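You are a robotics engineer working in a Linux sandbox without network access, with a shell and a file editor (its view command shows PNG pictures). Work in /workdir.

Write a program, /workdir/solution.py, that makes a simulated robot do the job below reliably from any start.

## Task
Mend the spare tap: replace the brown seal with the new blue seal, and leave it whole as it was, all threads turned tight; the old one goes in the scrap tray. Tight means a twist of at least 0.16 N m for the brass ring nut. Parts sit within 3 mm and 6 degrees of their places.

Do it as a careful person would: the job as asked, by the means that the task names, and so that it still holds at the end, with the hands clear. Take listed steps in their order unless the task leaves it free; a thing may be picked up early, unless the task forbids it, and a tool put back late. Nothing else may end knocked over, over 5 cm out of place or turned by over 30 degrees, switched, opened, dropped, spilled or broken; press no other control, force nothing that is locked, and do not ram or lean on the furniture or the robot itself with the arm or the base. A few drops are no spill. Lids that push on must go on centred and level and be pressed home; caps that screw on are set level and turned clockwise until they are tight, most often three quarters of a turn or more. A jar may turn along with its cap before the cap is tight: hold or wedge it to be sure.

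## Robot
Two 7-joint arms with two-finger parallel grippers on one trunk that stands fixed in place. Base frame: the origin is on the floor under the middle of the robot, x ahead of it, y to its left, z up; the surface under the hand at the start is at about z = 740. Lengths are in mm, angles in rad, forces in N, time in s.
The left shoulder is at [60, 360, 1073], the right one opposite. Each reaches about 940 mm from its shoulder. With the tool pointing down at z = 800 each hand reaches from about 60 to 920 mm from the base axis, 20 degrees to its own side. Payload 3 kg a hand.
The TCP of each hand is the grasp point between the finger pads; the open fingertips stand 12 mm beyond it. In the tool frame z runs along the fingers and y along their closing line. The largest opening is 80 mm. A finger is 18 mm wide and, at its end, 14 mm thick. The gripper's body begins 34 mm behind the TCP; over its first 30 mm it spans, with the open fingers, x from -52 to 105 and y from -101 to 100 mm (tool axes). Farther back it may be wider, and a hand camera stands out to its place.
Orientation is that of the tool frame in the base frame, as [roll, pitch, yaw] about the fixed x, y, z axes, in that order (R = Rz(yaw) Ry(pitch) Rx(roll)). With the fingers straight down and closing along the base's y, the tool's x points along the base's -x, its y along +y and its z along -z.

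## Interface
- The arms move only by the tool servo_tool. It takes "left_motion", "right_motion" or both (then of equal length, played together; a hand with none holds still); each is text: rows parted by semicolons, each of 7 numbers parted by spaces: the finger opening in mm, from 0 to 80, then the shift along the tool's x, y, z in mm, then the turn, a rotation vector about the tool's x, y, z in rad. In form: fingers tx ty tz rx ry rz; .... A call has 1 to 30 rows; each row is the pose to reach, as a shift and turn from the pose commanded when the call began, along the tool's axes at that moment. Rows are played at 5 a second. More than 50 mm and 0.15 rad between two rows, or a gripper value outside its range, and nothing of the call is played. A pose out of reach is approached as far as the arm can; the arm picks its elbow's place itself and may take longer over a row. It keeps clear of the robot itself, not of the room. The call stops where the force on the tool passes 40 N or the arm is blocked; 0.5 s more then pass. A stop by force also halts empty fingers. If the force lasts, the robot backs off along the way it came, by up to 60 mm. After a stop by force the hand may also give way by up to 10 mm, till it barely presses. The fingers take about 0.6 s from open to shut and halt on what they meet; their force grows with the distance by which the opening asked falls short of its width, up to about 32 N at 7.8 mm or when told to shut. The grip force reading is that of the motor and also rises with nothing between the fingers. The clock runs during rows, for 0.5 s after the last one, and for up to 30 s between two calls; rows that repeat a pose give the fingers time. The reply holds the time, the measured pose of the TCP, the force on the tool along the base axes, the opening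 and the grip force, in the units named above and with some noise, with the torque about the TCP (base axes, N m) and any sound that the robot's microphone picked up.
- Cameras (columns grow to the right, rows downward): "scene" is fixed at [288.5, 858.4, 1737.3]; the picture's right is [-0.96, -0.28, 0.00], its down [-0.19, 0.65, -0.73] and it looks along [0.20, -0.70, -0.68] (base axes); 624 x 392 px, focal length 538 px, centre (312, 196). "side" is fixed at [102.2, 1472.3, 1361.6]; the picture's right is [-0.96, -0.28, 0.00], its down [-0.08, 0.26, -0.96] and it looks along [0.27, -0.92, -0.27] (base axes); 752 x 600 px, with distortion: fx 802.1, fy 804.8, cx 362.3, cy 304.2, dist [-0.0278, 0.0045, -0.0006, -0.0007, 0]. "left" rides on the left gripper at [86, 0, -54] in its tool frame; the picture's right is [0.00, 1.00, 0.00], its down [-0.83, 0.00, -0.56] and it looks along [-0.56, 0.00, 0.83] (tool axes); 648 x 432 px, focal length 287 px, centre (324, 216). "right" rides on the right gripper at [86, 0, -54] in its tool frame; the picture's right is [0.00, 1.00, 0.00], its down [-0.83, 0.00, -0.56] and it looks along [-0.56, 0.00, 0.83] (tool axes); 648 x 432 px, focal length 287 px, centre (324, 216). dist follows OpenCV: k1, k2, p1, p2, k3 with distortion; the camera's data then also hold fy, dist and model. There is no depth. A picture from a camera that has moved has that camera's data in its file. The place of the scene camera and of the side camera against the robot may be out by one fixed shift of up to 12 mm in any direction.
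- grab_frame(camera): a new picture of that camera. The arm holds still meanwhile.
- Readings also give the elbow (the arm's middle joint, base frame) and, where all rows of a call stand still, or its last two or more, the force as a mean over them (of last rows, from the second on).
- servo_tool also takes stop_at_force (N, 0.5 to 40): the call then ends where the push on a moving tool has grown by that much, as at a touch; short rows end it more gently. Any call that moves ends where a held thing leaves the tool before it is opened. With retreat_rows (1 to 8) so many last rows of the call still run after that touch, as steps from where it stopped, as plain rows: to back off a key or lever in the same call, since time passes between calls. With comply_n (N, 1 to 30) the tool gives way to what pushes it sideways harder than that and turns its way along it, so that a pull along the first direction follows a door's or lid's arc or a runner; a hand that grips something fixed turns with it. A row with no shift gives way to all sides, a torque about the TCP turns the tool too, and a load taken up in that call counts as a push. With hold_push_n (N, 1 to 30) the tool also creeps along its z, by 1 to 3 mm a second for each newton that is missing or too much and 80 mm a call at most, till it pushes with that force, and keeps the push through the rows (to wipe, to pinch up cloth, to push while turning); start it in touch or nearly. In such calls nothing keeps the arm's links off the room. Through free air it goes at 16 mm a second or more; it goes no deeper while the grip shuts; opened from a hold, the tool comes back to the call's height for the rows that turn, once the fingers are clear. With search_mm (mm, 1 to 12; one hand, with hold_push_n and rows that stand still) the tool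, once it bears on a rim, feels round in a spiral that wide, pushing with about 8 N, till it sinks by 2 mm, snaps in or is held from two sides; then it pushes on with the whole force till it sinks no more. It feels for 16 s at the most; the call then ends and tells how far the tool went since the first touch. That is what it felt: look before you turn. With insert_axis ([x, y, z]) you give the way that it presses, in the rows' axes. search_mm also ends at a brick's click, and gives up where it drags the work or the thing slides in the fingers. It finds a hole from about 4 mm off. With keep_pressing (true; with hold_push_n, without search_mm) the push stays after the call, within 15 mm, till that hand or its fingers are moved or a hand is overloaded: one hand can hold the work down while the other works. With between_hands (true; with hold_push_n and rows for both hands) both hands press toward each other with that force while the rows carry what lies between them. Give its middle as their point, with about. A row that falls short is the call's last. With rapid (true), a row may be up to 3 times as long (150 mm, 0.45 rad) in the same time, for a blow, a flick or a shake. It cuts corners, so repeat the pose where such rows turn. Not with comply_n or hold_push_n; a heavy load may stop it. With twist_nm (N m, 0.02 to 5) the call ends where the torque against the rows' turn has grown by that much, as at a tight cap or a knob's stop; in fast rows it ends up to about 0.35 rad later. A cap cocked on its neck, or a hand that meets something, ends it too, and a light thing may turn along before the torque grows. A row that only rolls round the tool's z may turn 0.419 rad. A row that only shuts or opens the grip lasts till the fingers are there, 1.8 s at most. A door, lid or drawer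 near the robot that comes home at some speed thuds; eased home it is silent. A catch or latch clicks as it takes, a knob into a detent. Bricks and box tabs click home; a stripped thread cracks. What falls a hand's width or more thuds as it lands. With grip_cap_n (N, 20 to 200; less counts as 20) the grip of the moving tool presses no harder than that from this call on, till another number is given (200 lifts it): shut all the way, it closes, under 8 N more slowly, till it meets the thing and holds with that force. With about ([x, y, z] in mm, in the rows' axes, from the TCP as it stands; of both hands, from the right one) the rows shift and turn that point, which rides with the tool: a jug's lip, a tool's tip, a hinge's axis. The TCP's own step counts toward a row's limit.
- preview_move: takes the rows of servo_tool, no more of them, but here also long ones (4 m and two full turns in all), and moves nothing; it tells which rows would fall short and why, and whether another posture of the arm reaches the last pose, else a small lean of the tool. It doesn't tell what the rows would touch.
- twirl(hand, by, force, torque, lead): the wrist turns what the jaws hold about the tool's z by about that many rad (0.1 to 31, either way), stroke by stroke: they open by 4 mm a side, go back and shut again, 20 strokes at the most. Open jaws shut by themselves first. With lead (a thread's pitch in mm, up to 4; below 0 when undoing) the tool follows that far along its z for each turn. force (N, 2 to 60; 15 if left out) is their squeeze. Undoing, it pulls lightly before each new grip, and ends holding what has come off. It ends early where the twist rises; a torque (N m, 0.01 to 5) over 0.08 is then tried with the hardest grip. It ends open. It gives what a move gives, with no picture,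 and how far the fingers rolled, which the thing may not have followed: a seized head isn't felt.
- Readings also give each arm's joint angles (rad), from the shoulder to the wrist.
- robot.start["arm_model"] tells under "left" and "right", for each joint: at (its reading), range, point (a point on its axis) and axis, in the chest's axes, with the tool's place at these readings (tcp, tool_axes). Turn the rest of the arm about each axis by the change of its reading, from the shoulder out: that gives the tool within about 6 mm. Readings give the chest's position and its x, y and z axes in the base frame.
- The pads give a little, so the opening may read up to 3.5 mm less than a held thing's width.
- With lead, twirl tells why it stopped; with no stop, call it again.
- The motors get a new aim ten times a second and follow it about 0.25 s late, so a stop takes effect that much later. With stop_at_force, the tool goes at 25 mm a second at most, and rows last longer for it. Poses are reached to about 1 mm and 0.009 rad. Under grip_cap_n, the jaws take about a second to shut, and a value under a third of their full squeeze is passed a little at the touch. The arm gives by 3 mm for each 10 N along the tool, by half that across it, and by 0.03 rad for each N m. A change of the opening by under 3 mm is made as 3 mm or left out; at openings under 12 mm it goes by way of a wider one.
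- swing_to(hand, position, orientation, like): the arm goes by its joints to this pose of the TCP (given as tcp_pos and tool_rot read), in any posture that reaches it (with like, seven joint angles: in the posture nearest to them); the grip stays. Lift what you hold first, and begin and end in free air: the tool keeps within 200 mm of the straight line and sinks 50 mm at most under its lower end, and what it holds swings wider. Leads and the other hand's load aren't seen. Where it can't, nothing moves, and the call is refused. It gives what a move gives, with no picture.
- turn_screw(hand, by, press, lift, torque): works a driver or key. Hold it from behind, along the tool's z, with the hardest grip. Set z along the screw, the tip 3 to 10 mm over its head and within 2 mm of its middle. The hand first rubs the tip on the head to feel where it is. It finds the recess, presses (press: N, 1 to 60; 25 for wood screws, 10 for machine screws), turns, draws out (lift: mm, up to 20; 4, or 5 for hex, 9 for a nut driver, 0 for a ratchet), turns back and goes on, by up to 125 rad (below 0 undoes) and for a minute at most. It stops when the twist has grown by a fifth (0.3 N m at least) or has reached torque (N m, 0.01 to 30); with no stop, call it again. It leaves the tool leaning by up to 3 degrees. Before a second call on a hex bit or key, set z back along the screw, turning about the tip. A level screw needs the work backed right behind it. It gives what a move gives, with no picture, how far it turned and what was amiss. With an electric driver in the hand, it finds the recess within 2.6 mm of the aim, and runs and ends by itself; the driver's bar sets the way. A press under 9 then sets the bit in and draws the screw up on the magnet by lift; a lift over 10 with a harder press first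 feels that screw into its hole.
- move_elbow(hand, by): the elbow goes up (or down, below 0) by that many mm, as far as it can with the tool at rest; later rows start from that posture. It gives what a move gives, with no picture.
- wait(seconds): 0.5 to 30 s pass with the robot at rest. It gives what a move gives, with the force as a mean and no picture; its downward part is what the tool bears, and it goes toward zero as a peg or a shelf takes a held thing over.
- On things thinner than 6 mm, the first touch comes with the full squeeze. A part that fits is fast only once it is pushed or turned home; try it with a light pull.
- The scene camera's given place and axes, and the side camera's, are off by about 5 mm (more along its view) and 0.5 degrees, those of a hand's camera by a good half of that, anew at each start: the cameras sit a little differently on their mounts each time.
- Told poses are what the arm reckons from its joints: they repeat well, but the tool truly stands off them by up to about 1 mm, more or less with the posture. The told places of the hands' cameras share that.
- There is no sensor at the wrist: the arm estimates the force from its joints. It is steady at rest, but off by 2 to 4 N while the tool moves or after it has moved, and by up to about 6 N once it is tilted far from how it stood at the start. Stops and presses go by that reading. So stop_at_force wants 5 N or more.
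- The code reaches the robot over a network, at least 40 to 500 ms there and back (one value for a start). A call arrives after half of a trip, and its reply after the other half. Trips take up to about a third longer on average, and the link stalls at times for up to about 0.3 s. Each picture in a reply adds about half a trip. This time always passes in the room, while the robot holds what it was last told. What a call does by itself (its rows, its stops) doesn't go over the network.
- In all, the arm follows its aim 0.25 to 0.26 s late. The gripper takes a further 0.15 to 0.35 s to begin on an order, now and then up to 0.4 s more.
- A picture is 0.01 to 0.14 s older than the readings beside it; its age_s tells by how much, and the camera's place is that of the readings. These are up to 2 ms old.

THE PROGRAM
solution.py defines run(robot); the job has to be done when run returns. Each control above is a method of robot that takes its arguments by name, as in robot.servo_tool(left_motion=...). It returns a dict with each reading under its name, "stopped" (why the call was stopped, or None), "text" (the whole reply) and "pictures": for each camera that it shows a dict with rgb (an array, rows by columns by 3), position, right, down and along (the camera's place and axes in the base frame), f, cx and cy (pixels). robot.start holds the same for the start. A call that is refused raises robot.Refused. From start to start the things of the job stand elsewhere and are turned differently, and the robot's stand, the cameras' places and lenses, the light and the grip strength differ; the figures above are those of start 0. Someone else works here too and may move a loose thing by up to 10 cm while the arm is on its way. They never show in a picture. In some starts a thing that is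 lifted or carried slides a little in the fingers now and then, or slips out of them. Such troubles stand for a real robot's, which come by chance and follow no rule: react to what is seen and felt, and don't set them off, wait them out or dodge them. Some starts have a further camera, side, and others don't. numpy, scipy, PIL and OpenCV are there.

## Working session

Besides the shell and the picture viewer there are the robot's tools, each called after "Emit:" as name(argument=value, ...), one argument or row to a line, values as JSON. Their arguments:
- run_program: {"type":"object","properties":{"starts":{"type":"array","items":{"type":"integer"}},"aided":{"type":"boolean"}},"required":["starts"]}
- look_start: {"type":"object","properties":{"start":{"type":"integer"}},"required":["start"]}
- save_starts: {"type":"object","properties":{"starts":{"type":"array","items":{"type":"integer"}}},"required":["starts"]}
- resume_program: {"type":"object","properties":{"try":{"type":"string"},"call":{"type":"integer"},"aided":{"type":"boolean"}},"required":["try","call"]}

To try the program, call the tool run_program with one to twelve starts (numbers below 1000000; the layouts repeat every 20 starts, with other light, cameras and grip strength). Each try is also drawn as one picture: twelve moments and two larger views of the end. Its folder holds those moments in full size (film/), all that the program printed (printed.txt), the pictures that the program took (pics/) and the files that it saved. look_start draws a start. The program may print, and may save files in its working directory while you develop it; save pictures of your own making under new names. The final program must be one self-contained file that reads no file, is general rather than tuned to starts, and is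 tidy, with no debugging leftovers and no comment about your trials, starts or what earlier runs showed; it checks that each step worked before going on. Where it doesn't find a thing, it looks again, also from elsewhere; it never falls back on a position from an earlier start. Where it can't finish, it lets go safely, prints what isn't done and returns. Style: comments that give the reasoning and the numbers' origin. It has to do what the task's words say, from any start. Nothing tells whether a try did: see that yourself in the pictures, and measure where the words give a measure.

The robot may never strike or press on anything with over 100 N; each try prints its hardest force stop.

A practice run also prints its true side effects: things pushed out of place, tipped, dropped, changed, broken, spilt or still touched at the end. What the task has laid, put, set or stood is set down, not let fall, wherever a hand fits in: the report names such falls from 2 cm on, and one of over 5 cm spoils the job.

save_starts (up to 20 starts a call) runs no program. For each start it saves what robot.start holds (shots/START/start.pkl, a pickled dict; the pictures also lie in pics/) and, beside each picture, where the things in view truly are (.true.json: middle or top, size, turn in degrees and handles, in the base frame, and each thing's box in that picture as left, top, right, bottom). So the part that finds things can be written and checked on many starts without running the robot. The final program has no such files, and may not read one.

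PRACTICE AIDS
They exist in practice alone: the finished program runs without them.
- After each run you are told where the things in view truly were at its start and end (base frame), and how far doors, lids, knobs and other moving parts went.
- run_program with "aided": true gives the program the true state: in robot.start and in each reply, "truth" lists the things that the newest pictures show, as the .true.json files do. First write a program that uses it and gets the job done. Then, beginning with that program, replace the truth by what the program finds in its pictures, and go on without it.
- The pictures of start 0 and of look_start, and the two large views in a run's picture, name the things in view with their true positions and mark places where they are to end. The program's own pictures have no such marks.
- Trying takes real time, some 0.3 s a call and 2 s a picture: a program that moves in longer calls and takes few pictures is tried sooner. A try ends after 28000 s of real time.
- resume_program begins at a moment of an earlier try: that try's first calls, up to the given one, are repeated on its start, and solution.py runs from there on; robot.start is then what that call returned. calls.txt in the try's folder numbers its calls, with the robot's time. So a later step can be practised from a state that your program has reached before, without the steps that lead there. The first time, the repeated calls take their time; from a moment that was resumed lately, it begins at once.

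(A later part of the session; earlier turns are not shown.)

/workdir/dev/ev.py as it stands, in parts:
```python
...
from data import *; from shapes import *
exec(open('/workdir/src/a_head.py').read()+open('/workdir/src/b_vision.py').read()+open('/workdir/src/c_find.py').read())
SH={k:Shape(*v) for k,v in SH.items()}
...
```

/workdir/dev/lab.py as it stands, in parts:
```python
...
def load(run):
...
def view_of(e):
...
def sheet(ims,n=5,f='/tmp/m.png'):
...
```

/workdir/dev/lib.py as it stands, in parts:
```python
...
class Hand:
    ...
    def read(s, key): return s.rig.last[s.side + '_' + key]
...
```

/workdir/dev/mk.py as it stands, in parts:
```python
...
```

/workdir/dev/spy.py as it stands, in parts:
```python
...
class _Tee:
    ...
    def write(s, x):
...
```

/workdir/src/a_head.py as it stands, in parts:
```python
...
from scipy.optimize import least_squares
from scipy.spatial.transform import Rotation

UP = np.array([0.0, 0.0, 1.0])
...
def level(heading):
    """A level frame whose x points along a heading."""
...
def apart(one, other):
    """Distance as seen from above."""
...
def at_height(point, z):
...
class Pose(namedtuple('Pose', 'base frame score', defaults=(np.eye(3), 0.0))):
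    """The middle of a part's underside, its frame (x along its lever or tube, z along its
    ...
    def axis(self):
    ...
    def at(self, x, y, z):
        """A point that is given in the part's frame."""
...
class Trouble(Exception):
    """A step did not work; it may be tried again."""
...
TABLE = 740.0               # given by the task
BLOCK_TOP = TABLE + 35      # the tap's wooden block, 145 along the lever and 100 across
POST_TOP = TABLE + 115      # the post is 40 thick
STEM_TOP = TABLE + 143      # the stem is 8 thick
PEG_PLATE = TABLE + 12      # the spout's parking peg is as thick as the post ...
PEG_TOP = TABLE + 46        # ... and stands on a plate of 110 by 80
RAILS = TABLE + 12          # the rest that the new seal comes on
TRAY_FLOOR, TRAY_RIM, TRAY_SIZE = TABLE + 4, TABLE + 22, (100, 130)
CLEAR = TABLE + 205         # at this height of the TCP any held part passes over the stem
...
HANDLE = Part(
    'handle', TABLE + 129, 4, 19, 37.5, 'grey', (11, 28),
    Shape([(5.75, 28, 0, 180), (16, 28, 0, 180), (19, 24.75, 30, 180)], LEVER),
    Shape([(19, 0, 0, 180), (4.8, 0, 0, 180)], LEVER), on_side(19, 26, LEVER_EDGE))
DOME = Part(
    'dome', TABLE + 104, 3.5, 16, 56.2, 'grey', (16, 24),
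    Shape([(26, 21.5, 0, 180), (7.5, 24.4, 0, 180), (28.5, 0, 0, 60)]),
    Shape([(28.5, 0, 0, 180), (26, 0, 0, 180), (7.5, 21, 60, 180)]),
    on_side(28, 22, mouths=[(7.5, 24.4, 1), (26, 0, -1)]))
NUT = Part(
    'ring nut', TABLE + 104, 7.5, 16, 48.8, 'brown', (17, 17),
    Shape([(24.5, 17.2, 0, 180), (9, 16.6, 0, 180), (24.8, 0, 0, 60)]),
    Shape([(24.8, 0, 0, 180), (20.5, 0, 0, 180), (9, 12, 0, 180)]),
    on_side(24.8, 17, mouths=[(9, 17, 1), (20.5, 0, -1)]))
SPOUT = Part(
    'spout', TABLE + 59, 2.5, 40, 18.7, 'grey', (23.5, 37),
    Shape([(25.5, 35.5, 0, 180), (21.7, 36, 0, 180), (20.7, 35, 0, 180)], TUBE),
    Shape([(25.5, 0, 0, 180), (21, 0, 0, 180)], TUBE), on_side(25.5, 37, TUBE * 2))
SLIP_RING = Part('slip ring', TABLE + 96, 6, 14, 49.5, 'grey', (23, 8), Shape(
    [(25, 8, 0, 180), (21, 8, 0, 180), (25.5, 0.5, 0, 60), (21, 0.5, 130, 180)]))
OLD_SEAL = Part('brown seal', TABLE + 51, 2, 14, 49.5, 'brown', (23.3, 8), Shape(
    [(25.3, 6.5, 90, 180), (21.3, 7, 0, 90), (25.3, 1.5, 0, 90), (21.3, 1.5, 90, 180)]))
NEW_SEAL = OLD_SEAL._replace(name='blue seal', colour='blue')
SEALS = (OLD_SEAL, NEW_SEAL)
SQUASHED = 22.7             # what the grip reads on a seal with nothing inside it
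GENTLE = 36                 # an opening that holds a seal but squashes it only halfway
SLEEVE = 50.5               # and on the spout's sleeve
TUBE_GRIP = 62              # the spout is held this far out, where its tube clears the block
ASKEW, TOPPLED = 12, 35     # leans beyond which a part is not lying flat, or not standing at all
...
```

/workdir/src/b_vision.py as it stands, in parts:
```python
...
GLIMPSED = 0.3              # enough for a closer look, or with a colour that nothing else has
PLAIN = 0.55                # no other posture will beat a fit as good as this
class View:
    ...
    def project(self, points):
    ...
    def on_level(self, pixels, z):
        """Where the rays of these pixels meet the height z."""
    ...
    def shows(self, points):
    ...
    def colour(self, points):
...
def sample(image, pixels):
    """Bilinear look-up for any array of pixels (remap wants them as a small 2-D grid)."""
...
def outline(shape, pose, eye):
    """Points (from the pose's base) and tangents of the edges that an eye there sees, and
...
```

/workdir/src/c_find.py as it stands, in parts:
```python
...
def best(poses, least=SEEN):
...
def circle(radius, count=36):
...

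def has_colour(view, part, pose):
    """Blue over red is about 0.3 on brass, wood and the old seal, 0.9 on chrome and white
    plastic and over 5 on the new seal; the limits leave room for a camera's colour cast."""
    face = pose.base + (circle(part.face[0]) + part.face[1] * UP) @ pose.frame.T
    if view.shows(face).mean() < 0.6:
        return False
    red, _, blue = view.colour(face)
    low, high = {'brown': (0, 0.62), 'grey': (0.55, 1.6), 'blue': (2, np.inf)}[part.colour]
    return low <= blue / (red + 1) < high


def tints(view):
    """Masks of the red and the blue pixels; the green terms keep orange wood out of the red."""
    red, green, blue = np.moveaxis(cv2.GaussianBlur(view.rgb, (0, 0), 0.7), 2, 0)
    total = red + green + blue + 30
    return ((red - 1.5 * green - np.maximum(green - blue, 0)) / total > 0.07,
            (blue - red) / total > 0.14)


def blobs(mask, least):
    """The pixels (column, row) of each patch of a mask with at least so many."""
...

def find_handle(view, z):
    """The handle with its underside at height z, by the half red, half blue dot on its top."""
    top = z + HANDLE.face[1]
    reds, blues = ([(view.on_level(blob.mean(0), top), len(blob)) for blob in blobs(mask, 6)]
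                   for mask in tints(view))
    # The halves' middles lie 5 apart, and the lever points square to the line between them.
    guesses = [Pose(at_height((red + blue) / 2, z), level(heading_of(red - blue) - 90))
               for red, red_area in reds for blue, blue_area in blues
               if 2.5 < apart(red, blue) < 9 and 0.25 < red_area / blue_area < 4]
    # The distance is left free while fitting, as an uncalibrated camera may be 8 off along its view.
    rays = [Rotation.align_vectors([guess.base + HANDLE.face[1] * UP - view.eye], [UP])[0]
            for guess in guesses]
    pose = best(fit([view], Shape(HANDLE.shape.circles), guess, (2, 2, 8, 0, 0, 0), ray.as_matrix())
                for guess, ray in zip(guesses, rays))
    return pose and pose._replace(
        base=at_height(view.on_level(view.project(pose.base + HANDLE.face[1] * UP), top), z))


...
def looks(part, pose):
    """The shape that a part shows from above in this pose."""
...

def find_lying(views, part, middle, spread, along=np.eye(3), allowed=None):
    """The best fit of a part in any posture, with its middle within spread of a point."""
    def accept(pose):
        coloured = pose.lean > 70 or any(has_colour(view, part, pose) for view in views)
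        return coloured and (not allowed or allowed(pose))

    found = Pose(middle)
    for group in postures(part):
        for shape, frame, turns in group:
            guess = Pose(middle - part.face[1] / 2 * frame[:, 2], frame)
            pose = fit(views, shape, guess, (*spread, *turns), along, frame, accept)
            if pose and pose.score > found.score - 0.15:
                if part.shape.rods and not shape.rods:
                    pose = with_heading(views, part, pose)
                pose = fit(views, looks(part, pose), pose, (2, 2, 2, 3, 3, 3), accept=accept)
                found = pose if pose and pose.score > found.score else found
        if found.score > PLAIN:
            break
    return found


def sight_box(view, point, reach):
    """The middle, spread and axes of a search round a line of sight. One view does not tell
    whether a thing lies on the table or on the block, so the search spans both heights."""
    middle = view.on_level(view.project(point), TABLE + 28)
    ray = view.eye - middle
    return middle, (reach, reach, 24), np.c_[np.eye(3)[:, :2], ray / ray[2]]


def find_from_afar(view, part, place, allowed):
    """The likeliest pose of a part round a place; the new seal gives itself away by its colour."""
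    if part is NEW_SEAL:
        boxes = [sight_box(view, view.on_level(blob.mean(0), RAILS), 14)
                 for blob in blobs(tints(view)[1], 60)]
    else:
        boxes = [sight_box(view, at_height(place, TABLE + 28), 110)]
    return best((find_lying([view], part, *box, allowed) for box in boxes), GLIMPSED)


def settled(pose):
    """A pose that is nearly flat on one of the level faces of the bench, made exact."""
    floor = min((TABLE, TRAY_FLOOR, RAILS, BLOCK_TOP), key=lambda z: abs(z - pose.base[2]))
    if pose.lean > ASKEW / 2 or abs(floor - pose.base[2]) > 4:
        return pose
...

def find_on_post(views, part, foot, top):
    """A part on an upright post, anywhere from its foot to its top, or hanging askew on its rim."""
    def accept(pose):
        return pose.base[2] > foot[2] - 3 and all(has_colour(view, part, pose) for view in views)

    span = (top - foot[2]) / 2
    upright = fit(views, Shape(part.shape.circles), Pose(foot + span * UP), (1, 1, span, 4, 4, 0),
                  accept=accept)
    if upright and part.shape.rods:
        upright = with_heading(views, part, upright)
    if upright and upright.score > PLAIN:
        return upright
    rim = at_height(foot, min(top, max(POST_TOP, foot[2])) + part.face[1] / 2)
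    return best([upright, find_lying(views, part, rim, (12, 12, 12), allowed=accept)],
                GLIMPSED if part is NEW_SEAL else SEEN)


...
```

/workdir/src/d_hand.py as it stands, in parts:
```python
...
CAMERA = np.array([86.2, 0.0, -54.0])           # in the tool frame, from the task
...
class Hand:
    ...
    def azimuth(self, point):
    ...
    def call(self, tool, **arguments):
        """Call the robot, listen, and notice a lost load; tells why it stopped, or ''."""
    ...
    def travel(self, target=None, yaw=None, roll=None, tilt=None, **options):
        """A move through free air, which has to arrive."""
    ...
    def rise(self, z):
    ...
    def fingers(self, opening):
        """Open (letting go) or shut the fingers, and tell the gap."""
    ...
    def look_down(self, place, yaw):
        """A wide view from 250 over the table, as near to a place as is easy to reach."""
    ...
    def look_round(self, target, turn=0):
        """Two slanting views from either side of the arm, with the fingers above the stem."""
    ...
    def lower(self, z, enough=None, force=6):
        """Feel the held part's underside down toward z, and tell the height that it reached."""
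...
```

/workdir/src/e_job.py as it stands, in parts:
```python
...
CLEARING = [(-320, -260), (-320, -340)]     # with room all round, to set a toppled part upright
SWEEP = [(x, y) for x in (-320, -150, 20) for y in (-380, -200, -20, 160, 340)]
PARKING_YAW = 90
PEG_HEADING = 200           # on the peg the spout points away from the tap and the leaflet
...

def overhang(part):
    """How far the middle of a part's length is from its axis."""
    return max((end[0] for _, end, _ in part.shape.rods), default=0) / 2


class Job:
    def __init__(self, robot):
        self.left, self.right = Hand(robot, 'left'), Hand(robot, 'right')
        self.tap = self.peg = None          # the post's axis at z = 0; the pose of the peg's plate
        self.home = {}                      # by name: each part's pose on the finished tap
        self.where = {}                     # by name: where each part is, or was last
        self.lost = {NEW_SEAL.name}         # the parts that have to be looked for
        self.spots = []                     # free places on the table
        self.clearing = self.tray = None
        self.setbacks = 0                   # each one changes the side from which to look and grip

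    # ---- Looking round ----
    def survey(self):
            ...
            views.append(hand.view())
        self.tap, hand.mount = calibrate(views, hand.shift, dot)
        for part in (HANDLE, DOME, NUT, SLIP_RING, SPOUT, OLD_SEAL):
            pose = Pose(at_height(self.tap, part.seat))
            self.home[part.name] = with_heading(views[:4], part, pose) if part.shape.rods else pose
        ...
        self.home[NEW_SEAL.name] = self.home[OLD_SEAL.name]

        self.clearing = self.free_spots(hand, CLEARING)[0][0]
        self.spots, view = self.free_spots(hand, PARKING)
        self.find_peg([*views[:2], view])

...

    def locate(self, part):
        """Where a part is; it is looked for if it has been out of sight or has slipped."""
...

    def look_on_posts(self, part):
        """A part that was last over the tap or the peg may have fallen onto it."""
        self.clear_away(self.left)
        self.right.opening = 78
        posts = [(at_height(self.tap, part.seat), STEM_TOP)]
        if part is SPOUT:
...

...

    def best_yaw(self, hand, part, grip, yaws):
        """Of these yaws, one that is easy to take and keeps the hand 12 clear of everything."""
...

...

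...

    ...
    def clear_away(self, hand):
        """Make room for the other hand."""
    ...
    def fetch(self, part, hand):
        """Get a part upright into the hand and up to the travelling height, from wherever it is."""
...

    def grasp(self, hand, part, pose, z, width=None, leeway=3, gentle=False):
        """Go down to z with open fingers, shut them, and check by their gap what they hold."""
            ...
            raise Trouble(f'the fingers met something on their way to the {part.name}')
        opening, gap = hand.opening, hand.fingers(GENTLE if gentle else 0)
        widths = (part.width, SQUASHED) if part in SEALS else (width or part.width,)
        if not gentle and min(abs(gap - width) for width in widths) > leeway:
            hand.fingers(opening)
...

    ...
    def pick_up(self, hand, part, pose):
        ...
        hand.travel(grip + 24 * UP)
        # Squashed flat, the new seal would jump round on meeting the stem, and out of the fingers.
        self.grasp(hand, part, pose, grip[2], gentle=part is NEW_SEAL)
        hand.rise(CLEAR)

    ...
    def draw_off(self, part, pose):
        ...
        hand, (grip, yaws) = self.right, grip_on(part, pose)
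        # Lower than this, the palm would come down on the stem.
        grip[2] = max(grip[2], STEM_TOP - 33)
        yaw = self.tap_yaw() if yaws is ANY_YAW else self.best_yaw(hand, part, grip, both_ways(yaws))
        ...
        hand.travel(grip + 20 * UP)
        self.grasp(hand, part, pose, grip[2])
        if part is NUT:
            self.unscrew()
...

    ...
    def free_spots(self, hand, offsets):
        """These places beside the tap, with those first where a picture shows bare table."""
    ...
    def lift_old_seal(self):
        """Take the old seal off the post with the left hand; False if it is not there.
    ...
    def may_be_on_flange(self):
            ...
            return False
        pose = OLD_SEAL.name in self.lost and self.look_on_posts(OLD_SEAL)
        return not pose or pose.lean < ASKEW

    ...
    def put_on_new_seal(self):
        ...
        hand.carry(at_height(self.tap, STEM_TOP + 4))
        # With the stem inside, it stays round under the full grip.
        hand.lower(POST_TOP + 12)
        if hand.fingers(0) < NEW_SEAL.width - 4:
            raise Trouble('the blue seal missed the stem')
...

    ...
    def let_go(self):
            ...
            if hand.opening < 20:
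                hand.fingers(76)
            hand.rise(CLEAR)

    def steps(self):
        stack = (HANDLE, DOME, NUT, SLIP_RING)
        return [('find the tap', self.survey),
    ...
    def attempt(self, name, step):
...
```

```bash
cd /workdir; python - <<'E'
def sub(p, old, new, end=None):
    s=open(p).read()
    if end is not None:
        i=s.index(old); j=s.index(end,i); s=s[:i]+new+s[j:]
    else:
        assert s.count(old)==1,(s.count(old),old); s=s.replace(old,new)
    open(p,'w').write(s)
A,B,C,D,E=['src/'+n for n in ('a_head.py','b_vision.py','c_find.py','d_hand.py','e_job.py')]
sub(A,"GENTLE = 36                 # an opening that holds a seal but squashes it only halfway\n","")
sub(E,"leeway=3, gentle=False)","leeway=3)")
sub(E,"hand.fingers(GENTLE if gentle else 0)","hand.fingers(0)")
sub(E,"if not gentle and min(","if min(")
sub(E,"        # Squashed flat, the new seal would jump round on meeting the stem, and out of the fingers.\n        self.grasp(hand, part, pose, grip[2], gentle=part is NEW_SEAL)\n","        self.grasp(hand, part, pose, grip[2])\n")
sub(E,'''        # With the stem inside, it stays round under the full grip.
        hand.lower(POST_TOP + 12)
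        if hand.fingers(0) < NEW_SEAL.width - 4:''','''        # The grip squashes it flat, but it springs round again with the stem inside.
        hand.lower(POST_TOP + 12)
        if hand.gap < NEW_SEAL.width - 4:''')

sub(C,"def has_colour(",'''def coloured(rgb, colour):
    """Blue over red is about 0.3 on brass, wood and the old seal, 0.9 on chrome and white
    plastic and over 5 on the new seal; the limits leave room for a camera's colour cast."""
    low, high = {'brown': (0, 0.62), 'grey': (0.55, 1.6), 'blue': (2, np.inf)}[colour]
    ratio = rgb[..., 2] / (rgb[..., 0] + 1)
    return (low <= ratio) & (ratio < high)


def has_colour(view, part, pose):
    face = pose.base + (circle(part.face[0]) + part.face[1] * UP) @ pose.frame.T
    return view.shows(face).mean() >= 0.6 and coloured(view.colour(face), part.colour)


''',"def tints(")
sub(C,"def find_handle(",'''def newly_there(view, before, colour):
    """Mask of what has a colour now, where an earlier view from the same pose shows bare bench."""
    def soft(rgb):
        return cv2.GaussianBlur(rgb, (0, 0), 1.0)

    def change(old):
        ratio = np.log((now + 10) / (old + 10))
        # Shadows are wide and soft, and dim all colours alike.
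        shade = cv2.medianBlur(np.clip(128 + 100 * ratio.mean(2), 0, 255).astype(np.uint8), 61)
        return np.linalg.norm(ratio - (shade[..., None] - 127.5) / 100, axis=2)

    now, pixels = soft(view.rgb), np.dstack(np.indices(view.rgb.shape[:2])[::-1])
    old = sample(soft(before.rgb), before.project(view.on_level(pixels, TABLE)))
    # The arm misses its old pose by a pixel or two, which moves the bench but not the fingers.
    changed = np.minimum(change(old), change(soft(before.rgb))) > 0.2
    return changed & coloured(now, colour) & coloured(old, 'brown')


def find_handle(''')
sub(C,"def find_from_afar(",'''def find_from_afar(view, part, place, allowed):
    """The likeliest pose of a part that has been sighted at a place."""
    box = sight_box(view, place, 25 + 1.3 * overhang(part))
    return best([find_lying([view], part, *box, allowed)], GLIMPSED)


def settled(pose, floor):
    """A pose that is nearly flat on a level face, made exact."""
    if pose.lean > ASKEW / 2 or abs(floor - pose.base[2]) > 5:
        return pose
    return Pose(at_height(pose.base, floor), level(pose.heading), pose.score)


''',"def find_on_post(")
sub(C,"        return pose.base[2] > foot[2] - 3 and all(has_colour(view, part, pose) for view in views)","""        return (pose.base[2] > foot[2] - 3 and pose.lean < 60
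                and all(has_colour(view, part, pose) for view in views))""")
sub(C,"        coloured = pose.lean > 70 or any(has_colour(view, part, pose) for view in views)\n        return coloured and (not allowed or allowed(pose))","""        likely = pose.lean > 70 or any(has_colour(view, part, pose) for view in views)
        return likely and allowed(pose)""")
sub(C,"def find_lying(views, part, middle, spread, along=np.eye(3), allowed=None):","def find_lying(views, part, middle, spread, along, allowed):")
sub(C,"find_lying(views, part, rim, (12, 12, 12), allowed=accept)","find_lying(views, part, rim, (12, 12, 12), np.eye(3), accept)")
sub(E,'''def overhang(part):''',"","class Job:")
sub(C,"def sight_box(",'''def overhang(part):
    """How far the middle of a part's length is from its axis."""
    return max((end[0] for _, end, _ in part.shape.rods), default=0) / 2


def sight_box(''')
sub(E,"SWEEP = [(x, y) for x in (-320, -150, 20) for y in (-380, -200, -20, 160, 340)]\n","OVERVIEWS = [(-130, -300), (-130, 60)]      # from 430 over these, the camera sees the whole bench\n")
sub(E,"        self.clearing = self.tray = None\n","        self.clearing = self.tray = None\n        self.overviews = []                 # of the bench as it was, to tell where a part has fallen\n")
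sub(E,"        self.clearing = self.free_spots(hand, CLEARING)[0][0]\n","        self.overviews = [self.overview(offset) for offset in OVERVIEWS]\n        self.clearing = self.free_spots(hand, CLEARING)[0][0]\n")
sub(E,"    def locate(self, part):",'''    def overview(self, offset):
        hand = self.right
        hand.opening = 78
        hand.rise(CLEAR)
        hand.travel(at_height(self.tap + [*offset, 0], TABLE + 430), 0, 0, 30, point=CAMERA)
        return hand.view()

    def locate(self, part):
        """Where a part is; it is looked for if it has been out of sight or has slipped."""
        if part.name in self.lost:
            self.clear_away(self.left)
            pose = self.look_on_posts(part)
            if not pose or pose.score < PLAIN:
                pose = best([pose, self.look_on_bench(part)], GLIMPSED)
            if not pose:
                raise Trouble(f'the {part.name} is not to be seen')
            self.where[part.name] = pose
            self.lost.discard(part.name)
        return self.where[part.name]

    def look_on_posts(self, part):
        """A part that was last over the tap or the peg may have fallen onto it."""
        self.right.opening = 78
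        posts = [(at_height(self.tap, part.seat), STEM_TOP)]
        if part is SPOUT:
            posts.append((at_height(self.peg.base, PEG_PLATE), PEG_TOP))
        return best((find_on_post(
            self.right.look_round(at_height(foot, top - 30), 30 * (self.setbacks % 3)), part, foot, top)
            for foot, top in posts if apart(foot, self.where[part.name].base) < 80), GLIMPSED)

    def sightings(self, part):
        """Patches on the bench that may be a part, the largest first, each with its overview."""
        for k in np.roll(range(len(OVERVIEWS)), self.setbacks + (part is NEW_SEAL)):
            view = self.overview(OVERVIEWS[k])
            mask = (tints(view)[1] if part is NEW_SEAL
                    else newly_there(view, self.overviews[k], part.colour)).astype(np.uint8)
            for *top, radius in self.bodies(part):
                ends = view.project([top, top - 25 * UP]).astype(int)
                cv2.line(mask, *ends, 0, int(2 * (radius + 4) * view.focal / (view.eye - top)[2]))
            patches = blobs(cv2.dilate(mask, np.ones((7, 7))), 350)
            for patch in sorted(patches, key=len, reverse=True)[:3]:
                yield view, patch

    def look_on_bench(self, part):
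        """Find a part's posture from above a patch, and measure it from two sides."""
        hand, found = self.right, None
        for overview, patch in self.sightings(part):
            def allowed(pose):
                points = pose.base + outline(looks(part, pose), pose, overview.eye)[0]
                return np.mean(KDTree(patch).query(overview.project(points))[0] < 4) > 0.6

            place = overview.on_level(patch.mean(0), TABLE + 15)
            view = hand.look_down(place, hand.azimuth(place) + 80 * (self.setbacks % 2))
            rough = find_from_afar(view, part, place, allowed)
            if rough:
                middle = rough.at(0, 0, part.face[1] / 2)
                views = hand.look_round(middle, 30 * (self.setbacks % 3))
                found = best([found, find_lying(views, part, *sight_box(view, middle, 10), allowed)])
                if found and found.score > PLAIN:
                    break
        if not found:
            return None
        floors = [TABLE, RAILS, BLOCK_TOP]
        if self.tray is not None and apart(found.base, self.tray) < 50:
            floors = [TRAY_FLOOR]
        return settled(found, min(floors, key=lambda z: abs(z - found.base[2])))

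    def bodies(self, part):
        """The post, the peg and all other parts as upright discs: x, y, top and radius."""
        discs = [(*at_height(self.tap, z), 29) for z in (STEM_TOP, POST_TOP, POST_TOP - 28)]
        discs.append((*at_height(self.peg.base, PEG_TOP), 20))
        for other in (HANDLE, DOME, NUT, SLIP_RING, SPOUT, OLD_SEAL):
            pose = self.where[other.name]
            if other is not part and other.name not in self.lost:
                discs.append((*pose.base + other.face[1] * UP, 29))
                for start, end, _ in other.shape.rods:
                    discs += [(*pose.at(*point) + 10 * UP, 12)
                              for point in np.linspace(start, np.multiply(end, [1.3, 1, 1]), 8)]
        return discs

    def obstacles(self, part):
        """What a hand has to miss on its way down: these and the block."""
        bench = Pose(at_height(self.tap, BLOCK_TOP), self.home[HANDLE.name].frame)
        block = [(*bench.at(x, y, 0), 2)
                 for x in np.linspace(-73, 73, 13) for y in np.linspace(-50, 50, 9)]
        return np.array(block + self.bodies(part))

''',"    def best_yaw(")
sub(A,"from scipy.spatial.transform import Rotation","from scipy.spatial import KDTree\nfrom scipy.spatial.transform import Rotation")
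sub(E,"        pose = OLD_SEAL.name in self.lost and self.look_on_posts(OLD_SEAL)\n","        self.clear_away(self.left)\n        pose = OLD_SEAL.name in self.lost and self.look_on_posts(OLD_SEAL)\n")
sub(E,'''        # Lower than this, the palm would come down on the stem.
''','''        if part in SEALS:
            grip = pose.at(0, 0, 4)             # deep, as it will sag on leaving the stem
        # Lower than this, the palm would come down on the stem.
''')
sub(E,'''                hand.fingers(76)
            hand.rise(CLEAR)
''','''                hand.fingers(76)
            hand.rise(CLEAR)
            # Many turns of the hand make the elbow creep sideways; at its highest it is at ease.
            hand.call('move_elbow', hand=hand.side, by=300)
''')
E
cat > dev/x5.py <<'E'

def experiment(job, robot):
    # drop each part somewhere, take the overviews, and keep the pictures for offline work
    rng = np.random.default_rng(int(np.asarray(robot.start['pictures']['right']['rgb']).sum()))
    hand = job.right
    job.attempt('find the tap', job.survey)
    def drop(part):
        if part is OLD_SEAL:
            h = job.left; job.lift_old_seal(); h.travel(at_height(job.tap + [rng.uniform(-100, 60), rng.uniform(60, 160), 0], CLEAR), tilt=20)
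        else:
            h = hand; job.fetch(part, hand)
            h.travel(at_height(job.tap + [rng.uniform(-200, 0), rng.uniform(-330, -30), 0], CLEAR - rng.uniform(0, 40)), rng.uniform(60, 150))
        job.where[part.name] = h.held
        h.fingers(min(h.gap + 6, 80) if part is not OLD_SEAL else 56); h.fingers(76); job.lost.add(part.name)
        job.clear_away(job.left)
        for o in OVERVIEWS: job.overview(o)
        try: job.locate(part)
        except Trouble as t: print(t)
    for part in (HANDLE, DOME, NUT, SLIP_RING, SPOUT, OLD_SEAL):
        job.attempt(part.name, lambda: drop(part))
E
python dev/mk.py dev/x5.py
```

```text
(no output)
```

Emit:
run_program(
  starts=[2,3,4,5],
  aided=true,
)

```text
start 2: the program ran to its end; ended at 1151 s after 302 calls; force stops 1, the hardest at 40 N; side effects: mt worn was dropped, not set down; mt spout was dropped, not set down; mt handle was dropped, not set down; mt nut was dropped, not set down; picture: runs/064_start2/film.png
truly, at the start (base frame, mm): foot gasket middle [685.0, -200.0, 777.0], turned -90.0 degrees; foot flange middle [685.0, -200.0, 785.0], turned -90.0 degrees; blue seal middle [602.0, -139.0, 756.0], turned -109.0 degrees; swivel spout middle [621.0, -155.0, 839.0], turned 145.0 degrees; slip ring middle [685.0, -200.0, 840.0], turned -90.0 degrees; dome cover middle [685.0, -200.0, 856.0], turned -90.0 degrees; chrome handle middle [685.0, -237.0, 887.0], turned -90.0 degrees; brown seal middle [685.0, -200.0, 795.0], turned -90.0 degrees; scrap top [755.0, 10.0, 744.0], turned -90.0 degrees; blue knob middle [575.0, 290.0, 753.0], turned -90.0 degrees; swan neck spout middle [675.0, 279.0, 810.0], turned -90.0 degrees; clear housing middle [565.0, 380.0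, 804.0], turned -90.0 degrees; ring rest middle [625.0, -73.0, 746.0], turned -109.0 degrees; clear housing middle [665.0, 380.0, 804.0], turned -90.0 degrees; scrap tray middle [755.0, 10.0, 751.0], turned -90.0 degrees; clear housing middle [765.0, 380.0, 804.0], turned -90.0 degrees
truly, at the end (base frame, mm): 
  @65 handle at [-138.  -98.  740.] err [-2.3 -3.   0.3] lean 0/0 head -47/-46 score 0.56
  @110 dome at [-70. -90. 748.] err [ -66.  -102.1 -112.6] lean 111/0 head -158/-90 score 0.51
the right hand met something on its way
  @200 slip ring at [ -63. -329.  740.] err [ -63.3 -329.8  -96. ] lean 0/0 head 0/-90 score 0.85
  @245 spout at [105.  35. 737.] err [204.4  67.5 -83. ] lean 62/1 head 91/145 score 0.62
  @302 brown seal at [-60. 130. 765.] err [-56.9 127.1 -28.7] lean 64/0 head 66/-90 score 0.50
t=1150 calls=302

start 3: the program ran to its end; ended at 244 s after 158 calls; force stops 0; side effects: none; picture: runs/064_start3/film.png
truly, at the start (base frame, mm): foot gasket middle [685.0, 0.0, 777.0], turned -90.0 degrees; foot flange middle [685.0, 0.0, 785.0], turned -90.0 degrees; blue seal middle [459.0, 88.0, 756.0], turned -97.0 degrees; swivel spout middle [621.0, 45.0, 839.0], turned 145.0 degrees; slip ring middle [685.0, 0.0, 840.0], turned -90.0 degrees; dome cover middle [685.0, 0.0, 856.0], turned -90.0 degrees; chrome handle middle [685.0, -37.0, 887.0], turned -90.0 degrees; brown seal middle [685.0, 0.0, 795.0], turned -90.0 degrees; scrap top [755.0, 210.0, 744.0], turned -90.0 degrees; ring rest middle [468.0, 158.0, 746.0], turned -97.0 degrees; blue knob middle [575.0, 490.0, 753.0], turned -90.0 degrees; clear housing middle [565.0, 580.0, 804.0], turned -90.0 degrees; swan neck spout middle [675.0, 479.0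, 810.0], turned -90.0 degrees; clear housing middle [665.0, 580.0, 804.0], turned -90.0 degrees; scrap tray middle [755.0, 210.0, 751.0], turned -90.0 degrees
truly, at the end (base frame, mm): foot gasket middle [685.0, 0.0, 777.0], turned -90.0 degrees; foot flange middle [685.0, 0.0, 785.0], turned -90.0 degrees; blue seal middle [459.0, 88.0, 756.0], turned -97.0 degrees; swivel spout middle [621.0, 45.0, 839.0], turned 145.0 degrees; slip ring middle [685.0, 0.0, 840.0], turned -90.0 degrees; dome cover middle [685.0, 0.0, 856.0], turned -90.0 degrees; chrome handle middle [685.0, -37.0, 887.0], turned -90.0 degrees; brown seal middle [685.0, 0.0, 795.0], turned -90.0 degrees; scrap top [755.0, 210.0, 744.0], turned -90.0 degrees; clear housing middle [565.0, 580.0, 804.0], turned -90.0 degrees; blue knob middle [575.0, 490.0, 753.0], turned -90.0 degrees; swan neck spout middle [675.0, 479.0, 810.0], turned -90.0 degrees; ring rest middle [468.0, 158.0, 746.0], turned -97.0 degrees; clear housing middle [665.0, 580.0, 804.0], turned -90.0 degrees; scrap tray middle [755.0, 210.0, 751.0], turned -90.0 degrees; leaflet middle [924.0, -56.0, 873.0], turned -92.0 degrees
Trying to find the tap: the right hand cannot reach its goal.
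Trying to find the tap: the right hand cannot reach its goal.
Trying to find the tap: the right hand cannot reach its goal.
Trying to find the tap: the right hand cannot reach its goal.
Trying to find the tap: the right hand cannot reach its goal.
Trying to find the tap: the right hand cannot reach its goal.
Trying to find the tap: the right hand cannot reach its goal.
Trying to find the tap: the right hand cannot reach its goal.
Traceback (most recent call last):
  File "solution.py", line 1703, in run
    if RESUME is None: _run(spy)
                       ~~~~^^^^^
  File "solution.py", line 1736, in <lambda>
    _run=lambda spy: experiment(Job(spy), spy)
                     ~~~~~~~~~~^^^^^^^^^^^^^^^
  File "solution.py", line 1734, in experiment
    job.attempt(part.name, lambda: drop(part))
    ~~~~~~~~~~~^^^^^^^^^^^^^^^^^^^^^^^^^^^^^^^
  File "solution.py", line 1667, in attempt
    return _Job.attempt(s, name, step)
           ~~~~~~~~~~~~^^^^^^^^^^^^^^^
  File "solution.py", line 1589, in attempt
    step()
    ~~~~^^
  File "solution.py", line 1734, in <lambda>
    job.attempt(part.name, lambda: drop(part))
                                   ~~~~^^^^^^
  File "solution.py", line 1725, in drop
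    h = hand; job.fetch(part, hand)
              ~~~~~~~~~^^^^^^^^^^^^
  File "solution.py", line 1114, in fetch
    self.draw_off(part, pose)
    ~~~~~~~~~~~~~^^^^^^^^^^^^
  File "solution.py", line 1240, in draw_off
    yaw = self.tap_yaw() if yaws is ANY_YAW else self.best_yaw(hand, part, grip, both_ways(yaws))
                                                 ~~~~~~~~~~~~~^^^^^^^^^^^^^^^^^^^^^^^^^^^^^^^^^^^
  File "solution.py", line 1085, in best_yaw
    discs = self.obstacles(part)
  File "solution.py", line 1076, in obstacles
    return np.array(block + self.bodies(part))
                            ~~~~~~~~~~~^^^^^^
  File "solution.py", line 1061, in bodies
    discs.append((*at_height(self.peg.base, PEG_TOP), 20))
                             ^^^^^^^^^^^^^
AttributeError: 'NoneType' object has no attribute 'base'
t=244 calls=158

start 4: the program ran to its end; ended at 843 s after 260 calls; force stops 0; side effects: mt worn was dropped, not set down; mt spout was dropped, not set down; mt nut was dropped, not set down; mt handle was dropped, not set down; picture: runs/064_start4/film.png
truly, at the start (base frame, mm): foot gasket middle [685.0, -100.0, 777.0], turned -90.0 degrees; foot flange middle [685.0, -100.0, 785.0], turned -90.0 degrees; blue seal middle [585.0, 22.0, 756.0], turned -78.0 degrees; swivel spout middle [621.0, -55.0, 839.0], turned 145.0 degrees; slip ring middle [685.0, -99.0, 840.0], turned -90.0 degrees; dome cover middle [685.0, -100.0, 856.0], turned -90.0 degrees; chrome handle middle [685.0, -137.0, 887.0], turned -90.0 degrees; brown seal middle [685.0, -100.0, 795.0], turned -90.0 degrees; scrap top [755.0, 110.0, 744.0], turned -90.0 degrees; swan neck spout middle [675.0, 380.0, 810.0], turned -90.0 degrees; ring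 rest middle [571.0, 91.0, 746.0], turned -78.0 degrees; scrap tray middle [755.0, 110.0, 751.0], turned -90.0 degrees; blue knob middle [575.0, 390.0, 753.0], turned -90.0 degrees; clear housing middle [665.0, 480.0, 804.0], turned -90.0 degrees; clear housing middle [565.0, 480.0, 804.0], turned -90.0 degrees; clear housing middle [765.0, 480.0, 804.0], turned -90.0 degrees
truly, at the end (base frame, mm): foot gasket middle [685.0, -100.0, 777.0], turned -90.0 degrees; foot flange middle [684.0, -100.0, 785.0], turned -90.0 degrees; blue seal middle [585.0, 22.0, 756.0], turned -78.0 degrees; swivel spout middle [529.0, -352.0, 766.0], turned 86.0 degrees; slip ring middle [611.0, -405.0, 744.0], turned -133.0 degrees; valve cartridge middle [685.0, -100.0, 853.0], turned -90.0 degrees; brass ring nut middle [529.0, -360.0, 748.0], turned -46.0 degrees; dome cover middle [575.0, -187.0, 752.0], turned -153.0 degrees; chrome handle middle [689.0, -255.0, 758.0], turned -25.0 degrees; brown seal middle [512.0, 158.0, 744.0], turned -35.0 degrees; scrap top [755.0, 110.0, 744.0], turned -90.0 degrees; clear housing middle [565.0, 480.0, 804.0], turned -90.0 degrees; clear housing middle [665.0, 480.0, 804.0], turned -90.0 degrees; blue knob middle [575.0, 390.0, 753.0], turned -90.0 degrees; swan neck spout middle [675.0, 380.0, 810.0], turned -90.0 degrees; clear housing middle [765.0, 480.0, 804.0], turned -90.0 degrees
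  @54 handle at [ -31. -140.  740.] err [-0.6  0.4  0.3] lean 0/0 head -25/-25 score 0.69
  @77 dome at [-110.  -87.  740.] err [0.4 0.8 0. ] lean 0/0 head -0/-153 score 0.79
  @145 ring nut at [-156. -259.  740.] err [0.3 1.3 0.5] lean 0/0 head -0/-46 score 0.76
  @170 slip ring at [ -79. -305.  744.] err [-0.4  0.9  4. ] lean 8/0 head -0/-132 score 0.80
  @218 spout at [-132. -378.  744.] err [ -2.7 -56.2 -71.1] lean 67/85 head 135/86 score 0.41
  @260 brown seal at [-162. -229.  753.] err [  14.8 -485.1    9.8] lean 71/0 head 107/-35 score 0.62
t=843 calls=260

start 5: the program ran to its end; ended at 905 s after 276 calls; force stops 0; side effects: mt worn was dropped, not set down; mt spout was dropped, not set down; mt handle was dropped, not set down; mt nut was dropped, not set down; picture: runs/064_start5/film.png
truly, at the start (base frame, mm): foot gasket middle [685.0, -100.0, 777.0], turned -90.0 degrees; foot flange middle [685.0, -100.0, 785.0], turned -90.0 degrees; blue seal middle [579.0, -65.0, 756.0], turned -66.0 degrees; swivel spout middle [621.0, -55.0, 839.0], turned 145.0 degrees; slip ring middle [685.0, -100.0, 840.0], turned -90.0 degrees; dome cover middle [685.0, -100.0, 856.0], turned -90.0 degrees; chrome handle middle [685.0, -137.0, 887.0], turned -90.0 degrees; brown seal middle [685.0, -100.0, 795.0], turned -90.0 degrees; scrap top [755.0, 110.0, 744.0], turned -90.0 degrees; swan neck spout middle [675.0, 379.0, 810.0], turned -90.0 degrees; clear housing middle [665.0, 480.0, 804.0], turned -90.0 degrees; clear housing middle [565.0, 480.0, 804.0], turned -90.0 degrees; blue knob middle [575.0, 390.0, 753.0], turned -90.0 degrees; clear housing middle [765.0, 480.0, 804.0], turned -90.0 degrees; scrap tray middle [755.0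, 110.0, 751.0], turned -90.0 degrees
truly, at the end (base frame, mm): foot gasket middle [685.0, -100.0, 777.0], turned -90.0 degrees; foot flange middle [686.0, -100.0, 785.0], turned -88.0 degrees; blue seal middle [579.0, -65.0, 756.0], turned -66.0 degrees; swivel spout middle [557.0, -220.0, 766.0], turned 139.0 degrees; slip ring middle [628.0, -216.0, 744.0], turned -137.0 degrees; valve cartridge middle [685.0, -100.0, 853.0], turned -90.0 degrees; brass ring nut middle [610.0, -315.0, 748.0], turned -45.0 degrees; dome cover middle [510.0, -417.0, 752.0], turned -113.0 degrees; chrome handle middle [658.0, -324.0, 758.0], turned -89.0 degrees; brown seal middle [584.0, 59.0, 744.0], turned 121.0 degrees; scrap top [755.0, 110.0, 744.0], turned -90.0 degrees; clear housing middle [565.0, 480.0, 804.0], turned -90.0 degrees; blue knob middle [575.0, 390.0, 753.0], turned -90.0 degrees; clear housing middle [665.0, 480.0, 804.0], turned -90.0 degrees; swan neck spout middle [675.0, 379.0, 810.0], turned -90.0 degrees; clear housing middle [765.0, 480.0, 804.0], turned -90.0 degrees
  @52 handle at [ -30. -187.  740.] err [0.1 0.1 0.3] lean 0/0 head -86/-87 score 0.64
  @75 dome at [-175. -317.  740.] err [-0.4  0.   0. ] lean 0/0 head -0/-113 score 0.70
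  @143 ring nut at [ -76. -212.  757.] err [0.  0.8 0.2] lean 180/180 head 0/-47 score 0.73
  @173 slip ring at [ -57. -116.  743.] err [-0.2 -0.   3. ] lean 8/0 head -0/-137 score 0.80
  @221 spout at [ -92. -163.  768.] err [ -9.6  23.8 -33.1] lean 113/27 head 96/139 score 0.53
  @276 brown seal at [ -59. -123.  768.] err [  42.7 -285.2   25.5] lean 63/180 head 6/121 score 0.43
t=904 calls=276
```

```bash
cd /workdir; cat dev/lab.py; for r in 2 4 5; do grep "overview/view\|^##\|^  @\|met" runs/064_start$r/trace.txt | sed -E 's/experiment\/|drop\/|locate\/|look_on_bench\///g; s/ PIC right//; s/\/view//' | cut -c1-40 | tr '\n' ';'; echo; echo; done
```

```text
# helpers for offline work on logged runs
import sys, glob, pickle, json, time
import numpy as np, cv2
sys.path.insert(0,'/workdir/dev')
exec(''.join(open(f).read() for f in sorted(glob.glob('/workdir/src/*.py'))))
np.set_printoptions(precision=1, suppress=True, linewidth=200)
NAMES = {'handle': 'chrome handle', 'dome': 'dome cover', 'ring nut': 'ring nut', 'slip ring': 'slip ring', 'spout': 'swivel spout', 'brown seal': 'brown seal', 'blue seal': 'blue seal'}
def load(run):
    d='/workdir/runs/'+run
    L=pickle.load(open(d+'/log.pkl','rb')); pics=sorted(glob.glob(d+'/pics/*.png')); pics=pics[len(pics)-len(L):]
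    for e,p in zip(L,pics): e['file']=p; e['run']=run
    return L
def view_of(e):
    j=json.load(open(e['file'][:-4]+'.json')); j=j.get('camera',j) if isinstance(j.get('camera'),dict) else j
    j['rgb']=cv2.imread(e['file'])[:,:,::-1]
    shift=e['shift'] if e['shift'] is not None else np.array(j['position'])-e['at']-e['axes']@CAMERA
    return View(j,shift,e['mount'])
def truth(e,name):
    t=[v for k,v in e['truth'].items() if NAMES.get(name,name) in k]
    return t[0] if t else None
def draw(v,shape,p,size=150,sc=2,text=''):
    P,T,_=outline(shape,p,v.eye); px=v.project(p.base+P); c=np.clip(px.mean(0),-50,[700,480]).astype(int)
    im=cv2.resize(np.pad(v.rgb[:,:,::-1],((300,300),(300,300),(0,0)))[c[1]+300-size//2:c[1]+300+size//2,c[0]+300-size//2:c[0]+300+size//2].astype(np.uint8),None,fx=sc,fy=sc,interpolation=cv2.INTER_CUBIC)
    for q in px: cv2.circle(im,tuple(np.round((q-c+size//2+0.5)*sc-0.5).astype(int).tolist()),1,(0,255,0),-1)
    cv2.putText(im,text,(3,12),0,0.42,(0,255,255),1)
    return im
def crop(v,point,size=150,sc=2,text=''):
    c=np.clip(v.project(point),-50,[700,480]).astype(int)
    im=cv2.resize(np.pad(v.rgb[:,:,::-1],((300,300),(300,300),(0,0)))[c[1]+300-size//2:c[1]+300+size//2,c[0]+300-size//2:c[0]+300+size//2].astype(np.uint8),None,fx=sc,fy=sc,interpolation=cv2.INTER_CUBIC)
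    cv2.putText(im,text,(3,12),0,0.42,(0,255,255),1)
    return im
def sheet(ims,n=5,f='/tmp/m.png'):
    ims=list(ims)
    while len(ims)%n: ims.append(ims[0]*0)
    cv2.imwrite(f,np.vstack([np.hstack(ims[i:i+n]) for i in range(0,len(ims),n)]))
def ortho(views,centre,half=(420,760),sc=0.8):
    xs=np.arange(half[0],-half[0],-1/sc); ys=np.arange(half[1],-half[1],-1/sc)
    P=np.stack([*np.meshgrid(xs+centre[0],ys+centre[1],indexing='ij'),np.full((len(xs),len(ys)),TABLE)],-1)
    out=np.zeros(P.shape,np.float32); best=np.full(P.shape[:2],1e9)
    for v in views:
        px=v.project(P); ok=v.shows(P)&(px[...,1]<290); d=np.linalg.norm(P-v.eye,axis=-1)
        m=ok&(d<best); out[m]=sample(v.rgb,px)[m]; best[m]=d[m]
    im=out[:,:,::-1].astype(np.uint8).copy()
    for y in range(-700,701,100):
        u=int((half[1]-y)*sc); cv2.line(im,(u,0),(u,8),(0,255,255)); cv2.putText(im,str(y),(u-12,20),0,0.35,(0,255,255),1)
    for x in range(-400,401,100):
        u=int((half[0]-x)*sc); cv2.line(im,(0,u),(8,u),(0,255,255)); cv2.putText(im,str(x),(10,u+4),0,0.35,(0,255,255),1)
    return im
## 0 find the tap;17 <lambda>/survey/overview;19 <lambda>/survey/overview;## 29 handle;42 <lambda>/<lambda>/overview;44 <lambda>/<lambda>/overview;46 <lambda>/<lambda>/_lo/sightings/overv;59 <lambda>/<lambda>/_lo/sightings/overv;  @65 handle at [-138.  -98.  740.] err ;## 65 dome;78 <lambda>/<lambda>/overview;80 <lambda>/<lambda>/overview;82 <lambda>/<lambda>/_lo/sightings/overv;95 <lambda>/<lambda>/_lo/sightings/overv;  @110 dome at [-70. -90. 748.] err [ -6;## 110 ring nut;161 <lambda>/<lambda>/overview;163 <lambda>/<lambda>/overview;165 <lambda>/<lambda>/_lo/sightings/over;the right hand met something on its way;## 175 slip ring;188 <lambda>/<lambda>/overview;190 <lambda>/<lambda>/overview;192 <lambda>/<lambda>/_lo/sightings/over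;  @200 slip ring at [ -63. -329.  740.] ;## 200 spout;215 <lambda>/<lambda>/overview;217 <lambda>/<lambda>/overview;219 <lambda>/<lambda>/_lo/sightings/over;232 <lambda>/<lambda>/_lo/sightings/over;  @245 spout at [105.  35. 737.] err [20;## 245 brown seal;269 <lambda>/<lambda>/overview;271 <lambda>/<lambda>/overview;273 <lambda>/<lambda>/_lo/sightings/over;291 <lambda>/<lambda>/_lo/sightings/over;  @302 brown seal at [-60. 130. 765.] er;

## 0 find the tap;17 <lambda>/survey/overview;19 <lambda>/survey/overview;## 29 handle;42 <lambda>/<lambda>/overview;44 <lambda>/<lambda>/overview;46 <lambda>/<lambda>/_lo/sightings/overv;  @54 handle at [ -31. -140.  740.] err ;## 54 dome;67 <lambda>/<lambda>/overview;69 <lambda>/<lambda>/overview;71 <lambda>/<lambda>/_lo/sightings/overv;  @77 dome at [-110.  -87.  740.] err [0;## 77 ring nut;128 <lambda>/<lambda>/overview;130 <lambda>/<lambda>/overview;132 <lambda>/<lambda>/_lo/sightings/over;  @145 ring nut at [-156. -259.  740.] e;## 145 slip ring;158 <lambda>/<lambda>/overview;160 <lambda>/<lambda>/overview;162 <lambda>/<lambda>/_lo/sightings/over;  @170 slip ring at [ -79. -305.  744.] ;## 170 spout;185 <lambda>/<lambda>/overview;187 <lambda>/<lambda>/overview;189 <lambda>/<lambda>/_lo/sightings/over;207 <lambda>/<lambda>/_lo/sightings/over;  @218 spout at [-132. -378.  744.] err ;## 218 brown seal;241 <lambda>/<lambda>/overview;243 <lambda>/<lambda>/overview;245 <lambda>/<lambda>/_lo/sightings/over;  @260 brown seal at [-162. -229.  753.];

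## 0 find the tap;17 <lambda>/survey/overview;19 <lambda>/survey/overview;## 29 handle;42 <lambda>/<lambda>/overview;44 <lambda>/<lambda>/overview;46 <lambda>/<lambda>/_lo/sightings/overv;  @52 handle at [ -30. -187.  740.] err ;## 52 dome;65 <lambda>/<lambda>/overview;67 <lambda>/<lambda>/overview;69 <lambda>/<lambda>/_lo/sightings/overv;  @75 dome at [-175. -317.  740.] err [-;## 75 ring nut;126 <lambda>/<lambda>/overview;128 <lambda>/<lambda>/overview;130 <lambda>/<lambda>/_lo/sightings/over;  @143 ring nut at [ -76. -212.  757.] e;## 143 slip ring;156 <lambda>/<lambda>/overview;158 <lambda>/<lambda>/overview;160 <lambda>/<lambda>/_lo/sightings/over;  @173 slip ring at [ -57. -116.  743.] ;## 173 spout;188 <lambda>/<lambda>/overview;190 <lambda>/<lambda>/overview;192 <lambda>/<lambda>/_lo/sightings/over;210 <lambda>/<lambda>/_lo/sightings/over;  @221 spout at [ -92. -163.  768.] err ;## 221 brown seal;243 <lambda>/<lambda>/overview;245 <lambda>/<lambda>/overview;247 <lambda>/<lambda>/_lo/sightings/over;260 <lambda>/<lambda>/_lo/sightings/over;  @276 brown seal at [ -59. -123.  768.];
```

View /workdir/runs/064_start2/film.png

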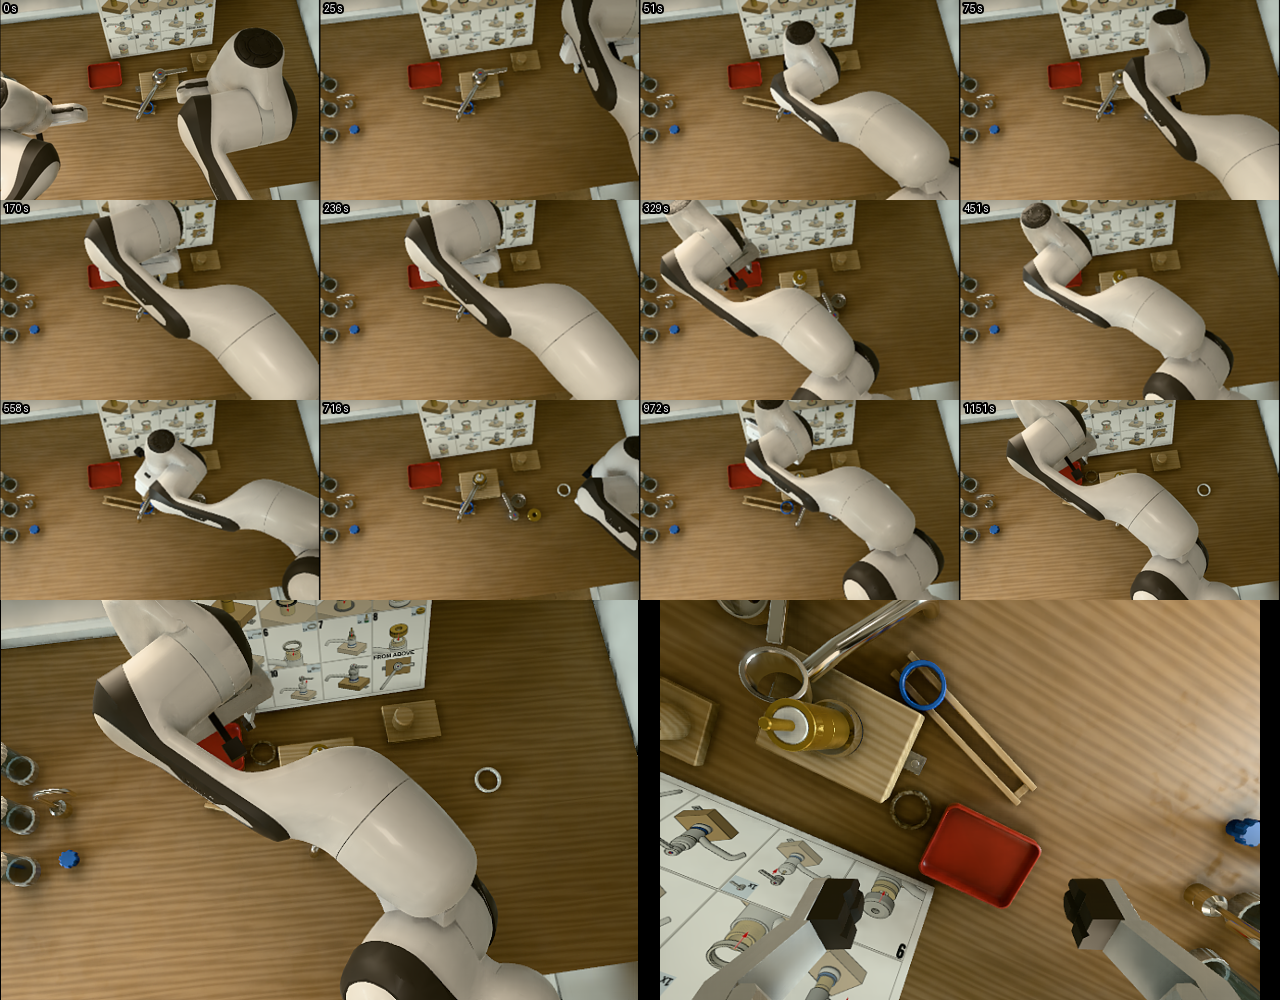

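```bash
cd /workdir; cat > dev/g1.py <<'E'
from lab import *
ims=[]
for run,pairs in (('064_start2',[(17,78,'grey'),(19,271,'brown')]),('064_start4',[(17,185,'grey'),(19,243,'brown')]),('064_start5',[(17,188,'grey'),(19,245,'brown')])):
    L={e['n']:e for e in load(run)}
    for a,b,col in pairs:
        v0,v=view_of(L[a]),view_of(L[b]); m=newly_there(v,v0,col)
        im=v.rgb[:,:,::-1].astype(np.uint8).copy(); im[m]=(255,0,255); ims.append(im)
sheet(ims,2)
E
cd dev; python g1.py
```

```text
(no output)
```

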